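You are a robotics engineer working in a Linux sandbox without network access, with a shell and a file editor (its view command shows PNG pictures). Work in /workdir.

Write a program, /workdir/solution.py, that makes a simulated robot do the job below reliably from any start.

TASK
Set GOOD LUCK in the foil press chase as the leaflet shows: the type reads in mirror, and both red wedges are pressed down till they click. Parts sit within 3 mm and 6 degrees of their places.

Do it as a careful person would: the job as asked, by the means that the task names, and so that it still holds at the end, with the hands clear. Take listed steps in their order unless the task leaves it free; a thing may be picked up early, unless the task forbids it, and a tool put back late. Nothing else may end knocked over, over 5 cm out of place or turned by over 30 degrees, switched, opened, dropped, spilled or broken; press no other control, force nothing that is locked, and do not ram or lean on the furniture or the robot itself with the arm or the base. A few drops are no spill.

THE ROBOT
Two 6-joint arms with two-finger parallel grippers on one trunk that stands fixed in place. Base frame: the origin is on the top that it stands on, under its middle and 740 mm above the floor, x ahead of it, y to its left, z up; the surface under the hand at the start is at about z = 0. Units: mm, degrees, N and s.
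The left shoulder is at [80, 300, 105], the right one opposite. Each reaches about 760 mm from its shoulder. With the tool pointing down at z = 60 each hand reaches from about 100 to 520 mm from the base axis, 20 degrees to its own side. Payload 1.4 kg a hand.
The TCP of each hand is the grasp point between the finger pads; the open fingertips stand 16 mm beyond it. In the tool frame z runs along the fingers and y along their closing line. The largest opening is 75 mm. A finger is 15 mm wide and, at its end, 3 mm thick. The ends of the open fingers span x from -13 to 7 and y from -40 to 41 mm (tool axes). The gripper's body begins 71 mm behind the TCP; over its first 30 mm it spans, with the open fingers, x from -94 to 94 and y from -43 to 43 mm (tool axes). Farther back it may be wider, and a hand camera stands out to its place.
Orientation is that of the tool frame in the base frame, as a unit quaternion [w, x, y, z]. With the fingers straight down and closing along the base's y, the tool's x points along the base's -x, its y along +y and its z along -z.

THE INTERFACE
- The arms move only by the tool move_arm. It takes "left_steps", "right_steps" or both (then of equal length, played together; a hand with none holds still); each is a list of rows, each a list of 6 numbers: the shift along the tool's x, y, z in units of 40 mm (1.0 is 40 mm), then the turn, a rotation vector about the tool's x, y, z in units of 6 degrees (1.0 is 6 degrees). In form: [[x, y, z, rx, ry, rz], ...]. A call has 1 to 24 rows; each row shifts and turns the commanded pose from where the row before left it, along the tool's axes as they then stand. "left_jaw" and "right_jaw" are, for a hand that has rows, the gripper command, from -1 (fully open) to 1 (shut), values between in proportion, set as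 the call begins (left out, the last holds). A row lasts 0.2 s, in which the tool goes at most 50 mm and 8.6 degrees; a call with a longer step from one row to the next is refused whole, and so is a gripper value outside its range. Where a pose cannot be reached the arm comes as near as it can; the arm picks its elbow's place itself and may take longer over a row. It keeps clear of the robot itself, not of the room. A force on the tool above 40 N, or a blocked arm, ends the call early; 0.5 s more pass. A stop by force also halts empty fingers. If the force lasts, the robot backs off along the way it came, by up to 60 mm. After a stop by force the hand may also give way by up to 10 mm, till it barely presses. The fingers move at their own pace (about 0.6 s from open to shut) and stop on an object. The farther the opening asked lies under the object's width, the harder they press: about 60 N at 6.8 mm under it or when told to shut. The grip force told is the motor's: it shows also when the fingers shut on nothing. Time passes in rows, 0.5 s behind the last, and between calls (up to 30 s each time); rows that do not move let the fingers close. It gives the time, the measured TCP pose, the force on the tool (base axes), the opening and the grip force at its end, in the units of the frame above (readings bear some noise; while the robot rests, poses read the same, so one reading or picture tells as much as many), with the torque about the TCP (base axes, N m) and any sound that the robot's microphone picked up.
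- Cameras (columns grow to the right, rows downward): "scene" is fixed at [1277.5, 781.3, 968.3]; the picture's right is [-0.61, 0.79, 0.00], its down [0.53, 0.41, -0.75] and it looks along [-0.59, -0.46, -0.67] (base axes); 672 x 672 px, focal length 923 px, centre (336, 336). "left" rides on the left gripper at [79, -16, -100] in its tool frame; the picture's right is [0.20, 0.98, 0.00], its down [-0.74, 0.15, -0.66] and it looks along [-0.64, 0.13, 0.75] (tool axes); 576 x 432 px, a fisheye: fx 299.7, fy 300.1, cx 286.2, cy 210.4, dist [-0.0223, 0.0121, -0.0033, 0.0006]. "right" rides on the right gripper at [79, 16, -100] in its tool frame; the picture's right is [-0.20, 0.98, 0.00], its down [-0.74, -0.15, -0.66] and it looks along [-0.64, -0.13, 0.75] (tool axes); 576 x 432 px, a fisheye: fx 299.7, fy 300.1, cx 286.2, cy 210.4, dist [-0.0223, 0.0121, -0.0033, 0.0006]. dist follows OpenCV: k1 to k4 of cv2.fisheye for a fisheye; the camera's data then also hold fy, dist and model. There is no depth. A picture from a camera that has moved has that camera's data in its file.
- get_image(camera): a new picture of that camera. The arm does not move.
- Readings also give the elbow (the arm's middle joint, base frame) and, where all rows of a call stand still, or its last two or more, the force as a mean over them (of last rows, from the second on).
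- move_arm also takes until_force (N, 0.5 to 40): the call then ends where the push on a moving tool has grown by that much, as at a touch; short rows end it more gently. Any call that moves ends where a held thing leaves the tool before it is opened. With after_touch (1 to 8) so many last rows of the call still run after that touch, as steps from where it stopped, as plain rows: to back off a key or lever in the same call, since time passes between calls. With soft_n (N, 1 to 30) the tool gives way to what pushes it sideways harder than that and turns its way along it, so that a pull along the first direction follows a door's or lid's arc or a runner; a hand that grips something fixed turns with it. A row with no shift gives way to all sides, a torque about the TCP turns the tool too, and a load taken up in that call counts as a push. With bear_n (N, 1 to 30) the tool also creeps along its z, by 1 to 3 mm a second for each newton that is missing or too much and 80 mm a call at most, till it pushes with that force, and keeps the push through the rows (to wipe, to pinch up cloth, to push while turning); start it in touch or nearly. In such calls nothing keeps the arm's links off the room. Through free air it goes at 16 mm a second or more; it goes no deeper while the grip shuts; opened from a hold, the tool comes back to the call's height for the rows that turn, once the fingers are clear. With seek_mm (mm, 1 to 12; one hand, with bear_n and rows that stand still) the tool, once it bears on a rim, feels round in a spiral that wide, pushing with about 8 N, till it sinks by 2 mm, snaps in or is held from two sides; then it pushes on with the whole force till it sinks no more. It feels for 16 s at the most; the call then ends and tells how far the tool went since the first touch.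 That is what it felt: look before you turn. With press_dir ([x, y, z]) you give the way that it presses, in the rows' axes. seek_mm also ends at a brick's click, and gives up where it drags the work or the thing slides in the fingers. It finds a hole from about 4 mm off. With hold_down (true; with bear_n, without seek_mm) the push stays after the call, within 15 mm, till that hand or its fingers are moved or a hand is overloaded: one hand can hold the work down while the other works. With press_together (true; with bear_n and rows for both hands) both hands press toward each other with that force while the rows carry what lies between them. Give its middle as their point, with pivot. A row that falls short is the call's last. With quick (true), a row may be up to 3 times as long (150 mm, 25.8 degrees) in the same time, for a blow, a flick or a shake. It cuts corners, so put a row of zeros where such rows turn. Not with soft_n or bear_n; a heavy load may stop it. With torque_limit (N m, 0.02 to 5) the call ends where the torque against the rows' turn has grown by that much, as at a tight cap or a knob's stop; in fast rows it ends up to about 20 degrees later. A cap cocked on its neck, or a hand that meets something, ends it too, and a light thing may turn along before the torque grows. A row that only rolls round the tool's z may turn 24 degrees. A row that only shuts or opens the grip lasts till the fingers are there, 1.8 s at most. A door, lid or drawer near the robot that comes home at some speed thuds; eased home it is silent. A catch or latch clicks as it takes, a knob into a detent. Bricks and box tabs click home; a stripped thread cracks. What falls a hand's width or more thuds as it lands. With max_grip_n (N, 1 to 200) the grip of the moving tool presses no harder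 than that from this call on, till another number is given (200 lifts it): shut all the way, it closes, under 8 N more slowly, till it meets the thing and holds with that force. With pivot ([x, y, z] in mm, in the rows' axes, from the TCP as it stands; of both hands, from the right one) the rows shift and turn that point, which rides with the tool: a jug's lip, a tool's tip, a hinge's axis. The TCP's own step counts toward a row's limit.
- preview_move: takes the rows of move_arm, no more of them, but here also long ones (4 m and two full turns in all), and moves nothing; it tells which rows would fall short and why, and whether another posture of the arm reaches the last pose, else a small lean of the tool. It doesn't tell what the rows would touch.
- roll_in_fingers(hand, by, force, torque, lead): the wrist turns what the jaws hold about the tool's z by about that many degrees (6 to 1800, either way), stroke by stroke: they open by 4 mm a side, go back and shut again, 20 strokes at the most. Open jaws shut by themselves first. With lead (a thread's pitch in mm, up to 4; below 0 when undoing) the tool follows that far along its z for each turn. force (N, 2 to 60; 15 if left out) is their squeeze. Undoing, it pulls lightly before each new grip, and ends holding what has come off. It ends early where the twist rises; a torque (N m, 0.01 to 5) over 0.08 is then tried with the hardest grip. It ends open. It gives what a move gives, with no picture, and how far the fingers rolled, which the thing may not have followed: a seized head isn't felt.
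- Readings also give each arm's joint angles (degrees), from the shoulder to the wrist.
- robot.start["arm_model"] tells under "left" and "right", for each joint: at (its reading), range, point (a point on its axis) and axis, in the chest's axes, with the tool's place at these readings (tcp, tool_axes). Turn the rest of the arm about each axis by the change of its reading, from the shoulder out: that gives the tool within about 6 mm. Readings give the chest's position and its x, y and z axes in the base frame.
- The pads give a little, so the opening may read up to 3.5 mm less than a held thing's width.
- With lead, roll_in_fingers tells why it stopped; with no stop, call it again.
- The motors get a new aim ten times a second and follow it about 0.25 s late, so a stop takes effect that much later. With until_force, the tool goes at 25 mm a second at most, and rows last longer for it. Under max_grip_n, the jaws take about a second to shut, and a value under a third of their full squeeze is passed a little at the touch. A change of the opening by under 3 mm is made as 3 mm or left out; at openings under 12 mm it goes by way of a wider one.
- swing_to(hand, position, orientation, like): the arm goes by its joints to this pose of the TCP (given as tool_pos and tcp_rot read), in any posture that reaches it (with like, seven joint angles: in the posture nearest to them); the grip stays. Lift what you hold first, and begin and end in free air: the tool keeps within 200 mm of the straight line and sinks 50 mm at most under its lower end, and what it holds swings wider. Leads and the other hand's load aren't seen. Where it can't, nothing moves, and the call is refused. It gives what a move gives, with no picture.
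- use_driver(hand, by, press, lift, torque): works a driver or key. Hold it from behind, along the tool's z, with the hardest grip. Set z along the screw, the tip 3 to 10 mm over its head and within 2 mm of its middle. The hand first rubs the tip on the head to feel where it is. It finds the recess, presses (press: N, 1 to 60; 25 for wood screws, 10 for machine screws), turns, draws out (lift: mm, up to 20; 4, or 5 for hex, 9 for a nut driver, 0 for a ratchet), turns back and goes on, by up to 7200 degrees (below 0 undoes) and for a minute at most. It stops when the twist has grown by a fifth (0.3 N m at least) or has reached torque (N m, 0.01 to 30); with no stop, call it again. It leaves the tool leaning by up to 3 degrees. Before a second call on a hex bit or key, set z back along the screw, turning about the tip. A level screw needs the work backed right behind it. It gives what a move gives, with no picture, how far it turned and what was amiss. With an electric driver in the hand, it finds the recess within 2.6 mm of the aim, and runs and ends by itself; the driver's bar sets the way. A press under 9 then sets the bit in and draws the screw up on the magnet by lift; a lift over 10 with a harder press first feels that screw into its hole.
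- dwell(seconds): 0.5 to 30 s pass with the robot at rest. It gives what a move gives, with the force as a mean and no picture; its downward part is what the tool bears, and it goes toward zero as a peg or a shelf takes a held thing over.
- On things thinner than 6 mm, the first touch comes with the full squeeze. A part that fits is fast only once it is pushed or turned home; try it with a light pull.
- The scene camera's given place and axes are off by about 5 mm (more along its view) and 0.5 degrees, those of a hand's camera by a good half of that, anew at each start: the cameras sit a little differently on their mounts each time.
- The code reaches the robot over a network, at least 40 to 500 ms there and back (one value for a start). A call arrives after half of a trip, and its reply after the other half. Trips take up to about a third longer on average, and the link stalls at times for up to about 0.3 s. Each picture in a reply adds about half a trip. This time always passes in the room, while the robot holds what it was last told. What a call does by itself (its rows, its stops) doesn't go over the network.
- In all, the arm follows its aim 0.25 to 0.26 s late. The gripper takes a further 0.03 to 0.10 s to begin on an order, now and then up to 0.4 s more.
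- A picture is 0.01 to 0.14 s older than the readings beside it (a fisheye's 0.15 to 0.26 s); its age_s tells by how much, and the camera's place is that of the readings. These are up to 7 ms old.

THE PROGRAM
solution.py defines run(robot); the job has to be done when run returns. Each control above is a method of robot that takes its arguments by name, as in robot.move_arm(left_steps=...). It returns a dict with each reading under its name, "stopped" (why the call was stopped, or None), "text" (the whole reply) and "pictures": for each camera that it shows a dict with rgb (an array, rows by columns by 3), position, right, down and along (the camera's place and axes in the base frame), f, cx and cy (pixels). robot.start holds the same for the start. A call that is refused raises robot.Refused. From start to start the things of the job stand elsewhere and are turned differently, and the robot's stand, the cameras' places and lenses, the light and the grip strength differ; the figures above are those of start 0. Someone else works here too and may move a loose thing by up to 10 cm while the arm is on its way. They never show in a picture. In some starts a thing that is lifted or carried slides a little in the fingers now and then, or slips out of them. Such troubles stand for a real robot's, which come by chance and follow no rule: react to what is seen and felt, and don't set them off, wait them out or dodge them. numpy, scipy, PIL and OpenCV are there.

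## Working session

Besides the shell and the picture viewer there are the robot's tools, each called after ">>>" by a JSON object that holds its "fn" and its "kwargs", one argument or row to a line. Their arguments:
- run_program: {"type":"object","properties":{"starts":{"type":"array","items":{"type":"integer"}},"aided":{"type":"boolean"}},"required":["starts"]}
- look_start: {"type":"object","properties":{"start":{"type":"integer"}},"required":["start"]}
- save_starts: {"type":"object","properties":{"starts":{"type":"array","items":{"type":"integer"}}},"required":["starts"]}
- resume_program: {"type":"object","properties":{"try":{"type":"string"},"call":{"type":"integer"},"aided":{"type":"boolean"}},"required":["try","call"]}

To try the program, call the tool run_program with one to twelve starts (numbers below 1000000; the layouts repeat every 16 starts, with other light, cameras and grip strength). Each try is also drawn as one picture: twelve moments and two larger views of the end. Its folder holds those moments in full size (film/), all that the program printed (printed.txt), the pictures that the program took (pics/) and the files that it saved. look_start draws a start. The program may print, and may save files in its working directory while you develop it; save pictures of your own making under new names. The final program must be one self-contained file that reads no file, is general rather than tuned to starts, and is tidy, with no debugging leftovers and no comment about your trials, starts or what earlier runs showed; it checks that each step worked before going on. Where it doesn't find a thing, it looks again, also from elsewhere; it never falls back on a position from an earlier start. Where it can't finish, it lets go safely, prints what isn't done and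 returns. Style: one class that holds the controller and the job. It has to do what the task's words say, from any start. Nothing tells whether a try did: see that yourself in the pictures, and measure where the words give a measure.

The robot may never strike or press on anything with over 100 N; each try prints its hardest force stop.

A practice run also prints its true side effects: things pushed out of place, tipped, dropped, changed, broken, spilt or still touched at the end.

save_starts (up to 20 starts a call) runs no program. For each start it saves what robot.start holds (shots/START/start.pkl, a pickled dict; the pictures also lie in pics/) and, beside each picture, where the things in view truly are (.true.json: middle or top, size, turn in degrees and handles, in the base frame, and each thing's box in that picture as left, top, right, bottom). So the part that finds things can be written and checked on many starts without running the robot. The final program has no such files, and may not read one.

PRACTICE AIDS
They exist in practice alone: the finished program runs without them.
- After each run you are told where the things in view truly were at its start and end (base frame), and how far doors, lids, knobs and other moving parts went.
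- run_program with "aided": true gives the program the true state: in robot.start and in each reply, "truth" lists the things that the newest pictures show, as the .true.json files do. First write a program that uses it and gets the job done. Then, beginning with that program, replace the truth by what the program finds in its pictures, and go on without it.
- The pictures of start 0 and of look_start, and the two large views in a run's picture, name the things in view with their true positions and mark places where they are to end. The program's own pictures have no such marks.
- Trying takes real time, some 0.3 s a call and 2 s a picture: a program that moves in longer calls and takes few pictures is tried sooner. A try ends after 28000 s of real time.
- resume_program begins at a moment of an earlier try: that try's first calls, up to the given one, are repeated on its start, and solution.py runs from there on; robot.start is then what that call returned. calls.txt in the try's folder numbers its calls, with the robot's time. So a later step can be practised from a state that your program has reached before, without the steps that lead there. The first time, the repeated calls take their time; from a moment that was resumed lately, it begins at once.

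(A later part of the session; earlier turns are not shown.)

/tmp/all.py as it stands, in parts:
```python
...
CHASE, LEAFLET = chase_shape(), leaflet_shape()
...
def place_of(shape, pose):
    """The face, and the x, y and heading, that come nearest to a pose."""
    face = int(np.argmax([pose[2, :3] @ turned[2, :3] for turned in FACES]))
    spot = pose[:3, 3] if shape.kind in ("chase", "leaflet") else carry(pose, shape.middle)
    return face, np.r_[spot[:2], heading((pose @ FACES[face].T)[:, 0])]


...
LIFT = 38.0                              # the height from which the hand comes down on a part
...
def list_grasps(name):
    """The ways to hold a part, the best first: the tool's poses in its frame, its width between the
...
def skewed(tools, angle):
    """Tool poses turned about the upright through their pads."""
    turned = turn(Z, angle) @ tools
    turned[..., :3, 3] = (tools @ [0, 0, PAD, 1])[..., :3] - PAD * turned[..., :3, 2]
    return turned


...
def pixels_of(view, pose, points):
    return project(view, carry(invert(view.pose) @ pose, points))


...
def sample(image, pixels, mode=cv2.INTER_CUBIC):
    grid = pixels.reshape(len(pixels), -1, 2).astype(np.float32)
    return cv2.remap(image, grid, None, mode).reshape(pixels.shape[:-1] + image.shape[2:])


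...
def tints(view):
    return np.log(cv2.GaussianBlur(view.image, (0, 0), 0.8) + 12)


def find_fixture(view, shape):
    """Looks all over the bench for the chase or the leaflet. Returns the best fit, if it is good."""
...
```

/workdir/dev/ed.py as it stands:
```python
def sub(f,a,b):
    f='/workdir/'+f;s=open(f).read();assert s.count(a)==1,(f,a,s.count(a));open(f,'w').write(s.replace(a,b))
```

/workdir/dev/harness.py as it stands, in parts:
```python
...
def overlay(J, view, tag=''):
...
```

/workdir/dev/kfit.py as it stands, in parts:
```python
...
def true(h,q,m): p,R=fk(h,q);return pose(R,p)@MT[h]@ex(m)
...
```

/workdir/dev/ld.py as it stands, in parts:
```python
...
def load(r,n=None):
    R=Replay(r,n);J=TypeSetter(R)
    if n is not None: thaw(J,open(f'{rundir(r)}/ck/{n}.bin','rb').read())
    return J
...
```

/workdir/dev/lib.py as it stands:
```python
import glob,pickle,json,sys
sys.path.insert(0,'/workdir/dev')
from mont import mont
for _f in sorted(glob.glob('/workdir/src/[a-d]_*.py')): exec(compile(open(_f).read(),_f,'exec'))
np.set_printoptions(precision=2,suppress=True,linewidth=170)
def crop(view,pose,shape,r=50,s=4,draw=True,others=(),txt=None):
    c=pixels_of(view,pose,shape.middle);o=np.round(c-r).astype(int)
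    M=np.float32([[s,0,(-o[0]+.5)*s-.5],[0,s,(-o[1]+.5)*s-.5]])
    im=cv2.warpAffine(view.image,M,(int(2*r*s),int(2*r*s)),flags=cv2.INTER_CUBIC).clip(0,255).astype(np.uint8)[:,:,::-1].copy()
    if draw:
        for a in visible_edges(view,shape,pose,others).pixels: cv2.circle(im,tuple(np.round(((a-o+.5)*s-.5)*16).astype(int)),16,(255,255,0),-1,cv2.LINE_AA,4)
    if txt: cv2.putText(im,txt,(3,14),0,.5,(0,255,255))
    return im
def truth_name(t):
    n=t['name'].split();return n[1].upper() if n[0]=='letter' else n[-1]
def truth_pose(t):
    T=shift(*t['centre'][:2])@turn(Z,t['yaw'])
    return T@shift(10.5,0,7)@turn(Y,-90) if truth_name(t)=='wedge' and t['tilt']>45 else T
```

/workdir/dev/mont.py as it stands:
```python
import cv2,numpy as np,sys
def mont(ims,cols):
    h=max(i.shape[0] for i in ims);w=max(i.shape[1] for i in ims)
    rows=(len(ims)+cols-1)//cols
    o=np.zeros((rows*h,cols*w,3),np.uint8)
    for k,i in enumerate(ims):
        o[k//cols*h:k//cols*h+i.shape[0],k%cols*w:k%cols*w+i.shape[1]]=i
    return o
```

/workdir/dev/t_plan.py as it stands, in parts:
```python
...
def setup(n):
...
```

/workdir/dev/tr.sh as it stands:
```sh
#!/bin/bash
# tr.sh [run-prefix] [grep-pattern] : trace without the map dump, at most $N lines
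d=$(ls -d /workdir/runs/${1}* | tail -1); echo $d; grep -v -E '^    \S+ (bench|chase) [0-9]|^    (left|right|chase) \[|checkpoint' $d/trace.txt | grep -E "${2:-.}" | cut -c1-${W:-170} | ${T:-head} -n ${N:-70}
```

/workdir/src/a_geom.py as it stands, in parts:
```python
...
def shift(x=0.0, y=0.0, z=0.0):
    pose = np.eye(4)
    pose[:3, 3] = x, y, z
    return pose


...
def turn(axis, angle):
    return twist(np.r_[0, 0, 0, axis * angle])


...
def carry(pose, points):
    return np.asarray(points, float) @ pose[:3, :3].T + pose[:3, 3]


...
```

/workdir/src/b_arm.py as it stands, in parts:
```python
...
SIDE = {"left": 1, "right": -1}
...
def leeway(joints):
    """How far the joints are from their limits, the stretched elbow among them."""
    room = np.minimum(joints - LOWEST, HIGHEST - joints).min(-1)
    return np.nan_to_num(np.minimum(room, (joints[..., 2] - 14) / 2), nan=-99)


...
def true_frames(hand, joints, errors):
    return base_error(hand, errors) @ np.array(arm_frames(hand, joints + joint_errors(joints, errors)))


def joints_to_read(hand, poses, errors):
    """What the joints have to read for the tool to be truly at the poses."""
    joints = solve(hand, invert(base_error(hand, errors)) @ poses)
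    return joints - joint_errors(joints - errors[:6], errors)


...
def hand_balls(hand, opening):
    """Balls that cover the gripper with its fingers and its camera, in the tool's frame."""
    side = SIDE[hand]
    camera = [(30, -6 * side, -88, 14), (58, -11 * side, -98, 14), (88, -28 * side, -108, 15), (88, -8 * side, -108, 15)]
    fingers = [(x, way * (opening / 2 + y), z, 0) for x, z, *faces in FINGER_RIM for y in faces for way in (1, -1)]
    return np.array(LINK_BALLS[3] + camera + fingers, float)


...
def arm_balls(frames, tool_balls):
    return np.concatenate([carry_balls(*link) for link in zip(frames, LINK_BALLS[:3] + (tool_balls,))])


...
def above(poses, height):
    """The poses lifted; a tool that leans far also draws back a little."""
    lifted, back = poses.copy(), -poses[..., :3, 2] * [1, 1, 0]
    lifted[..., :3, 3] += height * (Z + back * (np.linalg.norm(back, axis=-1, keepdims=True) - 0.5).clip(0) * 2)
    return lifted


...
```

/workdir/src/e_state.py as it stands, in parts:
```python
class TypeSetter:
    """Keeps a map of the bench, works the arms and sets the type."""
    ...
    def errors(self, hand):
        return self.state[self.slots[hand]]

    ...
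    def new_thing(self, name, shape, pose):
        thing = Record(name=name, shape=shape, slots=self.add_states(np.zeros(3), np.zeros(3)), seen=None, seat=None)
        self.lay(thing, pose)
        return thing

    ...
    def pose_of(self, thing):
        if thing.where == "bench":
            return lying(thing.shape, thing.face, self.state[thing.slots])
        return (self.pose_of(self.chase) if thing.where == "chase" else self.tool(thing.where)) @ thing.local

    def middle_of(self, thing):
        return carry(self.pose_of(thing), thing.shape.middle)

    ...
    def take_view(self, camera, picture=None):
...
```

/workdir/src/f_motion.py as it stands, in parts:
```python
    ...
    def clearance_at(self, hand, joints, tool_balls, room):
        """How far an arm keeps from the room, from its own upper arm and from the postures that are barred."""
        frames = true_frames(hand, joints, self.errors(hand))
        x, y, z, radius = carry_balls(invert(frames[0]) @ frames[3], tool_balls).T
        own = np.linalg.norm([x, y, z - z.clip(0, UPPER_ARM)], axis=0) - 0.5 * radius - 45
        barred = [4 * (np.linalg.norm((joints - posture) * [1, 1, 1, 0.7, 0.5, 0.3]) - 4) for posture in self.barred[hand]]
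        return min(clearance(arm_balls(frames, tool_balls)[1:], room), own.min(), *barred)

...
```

```bash
cd /workdir
(OMP_NUM_THREADS=1 python dev/t_plan.py 0 13 3 11 1 2 4 5 > /tmp/tp_a.txt 2>&1 &) ; OMP_NUM_THREADS=1 python dev/t_plan.py 6 7 8 9 10 12 14 15 > /tmp/tp_b.txt 2>&1; sleep 60; cat /tmp/tp_a.txt /tmp/tp_b.txt | cut -c1-420
```

```text
0 19 30 bar:FAIL[796. 248.]| spacer:l-5 | spacer:l-5 | G:l-20 l0 | O:l-45 l-5 | O:l-5 | D:l-10 | L:l-5 l0 | U:absent| C:l10 l-5 | K:l-50s15 l-5 | wedge:l20 r-50 l-10 | wedge:r-50 l-10 
13 18 25 bar:l-20 | spacer:l-5 | spacer:l-5 | G:l-20 | O:l-5 | O:l-5 | D:l-10 | L:l-40 l0 | U:l-5 | C:FAIL[753. 182.]| K:l-50 l-5 | wedge:l0 l-50 l-10 | wedge:l5 l-50 l-10 
3 15 27 bar:r-5 | spacer:r-5 | spacer:r-5 | G:r-10 | O:r20 | O:r0 | D:r-35 r0 | L:r-5 | U:r-15 r5 | C:r5 | K:r5 | wedge:FAIL[ 707. -346.]| wedge:r-50 r0 
11 22 32 bar:r-5 | spacer:r15 r-5 | spacer:r-45 r-5 | G:r0 r-10 | O:r-10 | O:r-10 | D:r-30 r-15 | L:r-20 | U:r-10 | C:r0 r-10 | K:r-5 | wedge:r35 r-50 r-15 | wedge:r30 r-50 r-15 
1 15 28 bar:l5 | spacer:r-5 | spacer:r-5 | G:absent| O:r-20 | O:r0 | D:r0 | L:r-25 | U:r0 | C:l-10 | K:r-10 | wedge:r0 r-50 r0 | wedge:r-50 r0 
2 18 43 bar:l5 | spacer:FAIL[ 143. -279.]| spacer:r-5 | G:l0 r0 | O:r-10 | O:r-5 | D:r-5 | L:l-20 | U:r0 r0 | C:l-20 | K:l5 | wedge:r0 r-50 r-10 | wedge:r0 r-50 r0 
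4 21 46 bar:l-5 | spacer:r-5 | spacer:r-5 | G:l0 r0 | O:r0 | O:r-5 | D:l10 r-5 | L:l0 r0 | U:l0 r0 | C:l-15 | K:l0 r0 | wedge:r-50 r-5 | wedge:r-5 r-50 r0 
5 20 38 bar:l5 | spacer:r-20 r-5 | spacer:r-5 | G:l0 r-5 | O:l-10 | O:r-15 | D:l-5 r-10 | L:r0 | U:r25 r-5 | C:l-10 | K:l-5 | wedge:r-50 r-15 | wedge:l0 l-50 r-10 
6 18 33 bar:r5 | spacer:r-5 | spacer:r15 r5 | G:r0 | O:r-20 | O:r0 | D:r0 | L:r0 | U:r-10 | C:r-5 | K:r0 | wedge:r0 r-50 r0 | wedge:r0 r-50 r0 
7 18 34 bar:l-5 | spacer:r-10 r-5 | spacer:r-5 | G:r-25 | O:l-10 | O:absent| D:r-15 | L:l-20 | U:r20 r-5 | C:l0 r-10 | K:l-5 | wedge:r-50 r-20 | wedge:l0 l-50 r-15 
8 16 30 bar:l5 | spacer:r-5 | spacer:r5 | G:r-10 | O:l-10 | O:l-10 | D:r-10 | L:l-20 | U:r0 | C:l-10 | K:l-5 | wedge:r5 l-50 r-10 | wedge:r-50 r-10 
9 18 34 bar:l-5 | spacer:r-5 | spacer:r-5 | G:l-10 | O:r0 | O:r-5 | D:r-5 | L:l-20 | U:r0 | C:l5 r0 | K:l-5 | wedge:r-10 r-50 r-10 | wedge:r-5 r-50 r0 
10 19 37 bar:l5 | spacer:r5 | spacer:r-5 | G:l-25 | O:r-5 | O:r0 | D:l10 r-10 | L:r-10 r0 | U:r0 | C:l-10 | K:r0 | wedge:r0 r-50 r-5 | wedge:r5 r-50 r0 
12 18 37 bar:r-5 | spacer:r-5 | spacer:l-5 | G:l5 r0 | O:l-10 | O:r0 | D:l-10 | L:r0 | U:r-10 | C:l5 | K:l10 r0 | wedge:r-50 r-10 | wedge:r0 r-50 r0 
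14 17 35 bar:l5 | spacer:r-5 | spacer:r-5 | G:absent| O:r-10 | O:r0 | D:r0 | L:r0 | U:r0 r0 | C:r-5 | K:l-5 | wedge:r5 r-50 r0 | wedge:r0 l-50 r0 
15 18 33 bar:r5 | spacer:r-5 | spacer:r-5 | G:l-10 | O:r-5 | O:l-10 | D:r0 | L:l-15 r0 | U:r-5 | C:l-10 | K:r-15 | wedge:r-10 l-50 r-5 | wedge:l0 l-50 r0 
```

```bash
cd /workdir && cat > dev/t_hard.py <<'E'
import sys;sys.argv=sys.argv[:1]+sys.argv[1:]
__name__='x';exec(open('/workdir/dev/t_plan.py').read())
for n,name,xy in((2,'spacer',(143,-279)),(3,'wedge',(707,-346)),(0,'bar',(796,248)),(13,'C',(753,182))):
    J=setup(n);p=min(J.parts,key=lambda p:np.linalg.norm(J.middle_of(p)[:2]-xy));G=list_grasps(name)
    print(n,p.name,J.middle_of(p).round(),p.face,J.state[p.slots][2].round(),'leaflet',J.state[J.leaflet.slots].round(),'near',[(o.name,J.middle_of(o)[:2].round()) for o in J.parts if o is not p and np.linalg.norm(J.middle_of(o)-J.middle_of(p))<170])
    for h in SIDE:
        room=J.room(h,without=p,parked=True);res=[]
        for skew in(0,15,-15,30,-30,42,-42):
            T=skewed(J.pose_of(p)@G.poses[G.on_face[p.face]],skew);Q=joints_to_read(h,T,J.errors(h));Q2=joints_to_read(h,above(T,LIFT),J.errors(h))
            L=np.minimum(leeway(Q),leeway(Q2));ok=np.nonzero(L>0)[0]
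            for i in ok[::max(1,len(ok)//60)]:
                B=arm_balls(true_frames(h,Q[i],J.errors(h)),hand_balls(h,40))[1:]
                d=(room.planes[...,:3]@B[:,:3].T+room.planes[...,3:]).max(1)-B[:,3];a=(np.linalg.norm(B[:,None,:3]-room.balls[:,:3],axis=-1)-B[:,3:]-room.balls[:,3])
                res.append((J.clearance_at(h,Q[i],hand_balls(h,40),room).round(1),skew,L[i].round(1),Q[i].round(),'solid',np.unravel_index(d.argmin(),d.shape)[0],int(np.unravel_index(d.argmin(),d.shape)[1]),d.min().round(),'arm',a.min().round(),'lean',np.degrees(np.arcsin(T[i,2,0])).round()))
        print(h,len(res))
        for r in sorted(res,key=lambda r:-r[0])[:4]: print('   ',*r)
E
python dev/t_hard.py
```

```text
2 spacer [ 143. -279.   10.] 0 -128.0 leaflet [493. -41. -85.] near [('D', array([ 192., -320.]))]
left 636
    -1.8 -15 5.5 [ 68.  67.  37.  65.  56. 108.] solid 0 64 0.0 arm -2.0 lean 35.0
    -3.6 -15 4.3 [ 69.  68.  36.  65.  56. 109.] solid 0 64 0.0 arm -4.0 lean 35.0
    -4.9 -15 2.6 [ 69.  68.  35.  66.  56. 109.] solid 7 55 3.0 arm -5.0 lean 35.0
    -5.5 -15 2.4 [ 69.  69.  35.  65.  56. 109.] solid 0 64 0.0 arm -5.0 lean 35.0
right 442
    -1.2 42 7.8 [  8.  12. 133.  71.  88.   3.] solid 14 80 -0.0 arm 476.0 lean 35.0
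    -1.6 -15 11.3 [-27.  -1. 143.  66.  77.  23.] solid 7 56 -2.0 arm 480.0 lean 30.0
    -1.9 42 7.8 [  8.  12. 133.  70.  87.   4.] solid 7 31 -2.0 arm 475.0 lean 35.0
    -4.2 15 10.2 [ -7.   3. 139.  67.  82.  14.] solid 7 32 -4.0 arm 470.0 lean 30.0
3 wedge [ 707. -346.    7.] 2 90.0 leaflet [452.  -3. -52.] near []
left 0
right 0
0 bar [796. 248.   5.] 0 -29.0 leaflet [479. -52. 180.] near [('O', array([703., 166.]))]
left 0
right 0
13 C [753. 182.  11.] 0 179.0 leaflet [455. -38. 171.] near [('L', array([659., 187.])), ('K', array([711., 153.])), ('E', array([610., 200.]))]
left 0
right 0
```

```bash
cd /workdir && for r in 008_start0 008_start1 008_start15 017_start12; do echo $r; tail -3 runs/$r/trace.txt | cut -c1-200; done; grep -E "^    \S+ bench" runs/008_start0/trace.txt | head -20; python - <<'E'
import json
for t in json.load(open('/workdir/shots/0/pics/000_scene.true.json'))['things']: print(t['name'],t['centre'],t['yaw'],end='; ')
E
```

```text
008_start0
008_start1
008_start15
017_start12
    chase [283.92  -2.63 -90.  ] leaflet [458.65 -11.48 -82.88]
    left [ 0.53  0.62  0.35  2.8   1.94  3.83 -0.05 -0.    0.01  0.04  0.05 -0.   15.54 -0.46 -2.61 -0.28 -1.3  -0.05  0.31  0.29  1.61 -1.07]
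    right [ 0.17  0.42  0.01 -0.81  1.28  2.53  0.01 -0.02  0.01  0.01  0.02  0.06 -2.28 -3.04  3.63  0.05 -0.47  0.05  0.27  0.49  1.3  -0.34]
line spacing bar [796.0, 248.0, 5.0] -29.0; end spacer [299.0, 209.0, 10.0] 18.0; letter g type block [501.0, 42.0, 12.0] -46.0; letter o type block [703.0, 166.0, 12.0] -119.0; letter o type block [338.0, -5.0, 12.0] -145.0; letter d type block [445.0, 78.0, 12.0] 150.0; end spacer [220.0, 56.0, 10.0] 100.0; letter l type block [490.0, 345.0, 12.0] -11.0; letter c type block [551.0, 95.0, 12.0] -80.0; letter k type block [652.0, 7.0, 12.0] -165.0; locking wedge [175.0, 189.0, 7.0] -71.0; locking wedge [350.0, 264.0, 7.0] 55.0; leaflet [479.0, -148.0, 133.0] 180.0; letter e type block [610.0, 200.0, 12.0] 180.0; leaflet [450.0, -571.0, 133.0] 0.0; tail: cannot open 'runs/008_start0/trace.txt' for reading: No such file or directory
tail: cannot open 'runs/008_start1/trace.txt' for reading: No such file or directory
tail: cannot open 'runs/008_start15/trace.txt' for reading: No such file or directory
grep: runs/008_start0/trace.txt: No such file or directory
```

View /workdir/start0/pics/000_scene.png

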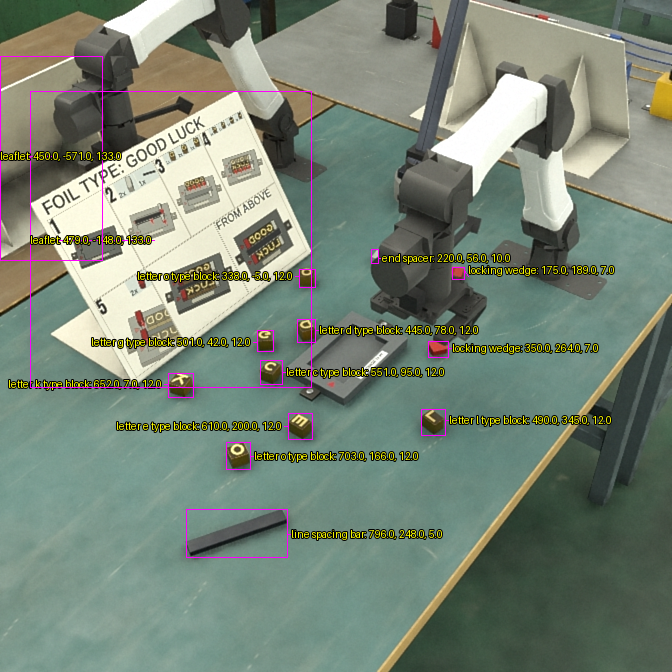

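```bash
cd /workdir && ls shots | tr '\n' ' '; cat > dev/t_fix.py <<'E'
import sys
exec(open('/workdir/dev/ld.py').read())
import json
for n in map(int,sys.argv[1:]):
    S=pickle.load(open(f'shots/{n}/start.pkl','rb'))
    class R: start=S
    J=TypeSetter(R);v=J.take_view('scene',S['pictures']['scene'])
    tr=[t for t in json.load(open(f'shots/{n}/pics/000_scene.true.json'))['things'] if t['name']=='leaflet']
    s=f'{n} '
    for sh in(CHASE,LEAFLET):
        f=find_fixture(v,sh)
        s+=f'{sh.kind} '+(f'{place_of(sh,f.pose)[1].round()} q{f.quality:.2f} n{f.count} sh{f.share:.2f} | ' if f else 'none | ')
    print(s,[place_of(LEAFLET,shift(*t['centre'][:2])@turn(Z,t['yaw'])@shift(0,-96.5))[1].round().tolist() for t in tr],flush=True)
E
export OMP_NUM_THREADS=1; python dev/t_fix.py 0 1 2 3 4 5 6 7 > /tmp/a.txt & python dev/t_fix.py 8 9 10 11 12 13 14 15 > /tmp/b.txt; wait; cat /tmp/a.txt /tmp/b.txt
```

```text
0 1 10 11 12 13 14 15 2 3 4 5 6 7 8 9 0 chase [ 449.  165. -180.] q0.89 n343 sh1.00 | leaflet [479. -52. 180.] q0.95 n154 sh0.89 |  [[479.0, -52.0, 180.0], [450.0, -668.0, 0.0]]
1 chase [234.   5. -90.] q0.83 n320 sh1.00 | leaflet [462. -12. -97.] q0.95 n126 sh0.73 |  [[461.0, -19.0, -97.0]]
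2 chase [282.   4. -90.] q0.85 n328 sh1.00 | leaflet [489. -40. -85.] q0.94 n153 sh0.89 |  [[493.0, -41.0, -85.0]]
3 chase [ 341. -220.  -45.] q0.85 n329 sh1.00 | leaflet [450.  -0. -52.] q0.96 n171 sh0.97 |  [[452.0, -3.0, -52.0]]
4 chase [286.  -1. -90.] q0.90 n347 sh1.00 | leaflet [491.  82. -98.] q0.96 n130 sh0.74 |  [[488.0, 81.0, -98.0]]
5 chase [291.  57. -90.] q0.91 n352 sh1.00 | leaflet [516.  43. -96.] q0.93 n128 sh0.75 |  [[509.0, 35.0, -97.0]]
6 chase [ 295. -198.  -90.] q0.77 n298 sh1.00 | leaflet [ 521. -264.  -78.] q0.89 n127 sh0.78 |  [[517.0, -270.0, -78.0]]
7 chase [285.  91. -90.] q0.90 n349 sh1.00 | leaflet [478. 132. -92.] q0.92 n153 sh0.91 |  [[476.0, 138.0, -93.0]]
8 chase [286.  42. -90.] q0.79 n288 sh1.00 | leaflet [514.  49. -91.] q0.95 n160 sh0.92 |  [[514.0, 58.0, -90.0]]
9 chase [281.   6. -90.] q0.97 n375 sh1.00 | leaflet [495. -82. -91.] q0.95 n147 sh0.85 |  [[500.0, -87.0, -91.0]]
10 chase [272.   0. -90.] q0.88 n340 sh1.00 | leaflet [502.  39. -86.] q0.97 n128 sh0.72 |  [[514.0, 43.0, -86.0]]
11 chase [ 407. -115.   -0.] q0.89 n297 sh1.00 | leaflet [493.  73.   8.] q0.94 n141 sh0.82 |  [[485.0, 73.0, 8.0]]
12 chase [276.  -9. -90.] q0.79 n272 sh1.00 | leaflet [450. -17. -83.] q0.93 n132 sh0.78 |  [[458.0, -9.0, -83.0]]
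13 chase [ 447.  159. -180.] q0.90 n346 sh0.99 | leaflet [449. -44. 172.] q0.97 n146 sh0.82 |  [[455.0, -38.0, 171.0]]
14 chase [225.   0. -90.] q0.91 n352 sh1.00 | leaflet [457.  63. -96.] q0.96 n157 sh0.89 |  [[466.0, 61.0, -97.0]]
15 chase [278.   1. -90.] q0.86 n325 sh0.97 | leaflet [ 644. -246.  -33.] q0.39 n55 sh1.00 |  [[481.0, 68.0, -89.0]]
```

```bash
cd /workdir && cat > /tmp/t.py <<'E'
exec(open('/workdir/dev/ld.py').read())
S=pickle.load(open(f'shots/15/start.pkl','rb'))
class R: start=S
J=TypeSetter(R);v=J.take_view('scene',S['pictures']['scene'])
shape=LEAFLET;view=v
step, yaw_step = shape.grain
places = np.stack(np.meshgrid(np.arange(120, 760, step), np.arange(-480, 480, step), 0), -1).reshape(-1, 3)
image, guesses = np.dstack([tints(view), view.clear]).astype(np.float32), []
for yaw in range(0, 360, yaw_step):
    points = places[:, None] + carry(turn(Z, yaw), shape.pairs[:, :2].reshape(-1, 3))
    colours = sample(image, pixels_of(view, np.eye(4), points), cv2.INTER_NEAREST)
    first, second = colours[:, ::2], colours[:, 1::2]
    agree = ((first - second)[..., :3] * shape.pairs[:, 2]).sum(-1).clip(-1, 1)
    scores = (agree * first[..., 3] * second[..., 3]).mean(1)
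    guesses.append((scores.max().round(2),places[scores.argmax()][:2].tolist(),yaw))
print(sorted(guesses)[::-1][:8],guesses[54])
J.leaflet=J.new_thing('leaflet',LEAFLET,shift(481,68)@turn(Z,-89));J.robot.n=0
overlay(J,v);im=cv2.imread('/tmp/dbg/0000.jpg');im[cv2.resize(v.clear,None,fx=2,fy=2)==0]//=2;cv2.imwrite('dev/m0.png',cv2.resize(im,None,fx=.6,fy=.6))
E
python /tmp/t.py
```

```text
[(np.float64(0.69), [636, -240], 330), (np.float64(0.62), [636, -240], 325), (np.float64(0.51), [708, -288], 310), (np.float64(0.48), [648, -228], 335), (np.float64(0.48), [372, -24], 120), (np.float64(0.47), [384, -108], 350), (np.float64(0.46), [624, -252], 320), (np.float64(0.45), [492, -120], 305)] (np.float64(0.39), [468, 60], 270)
```

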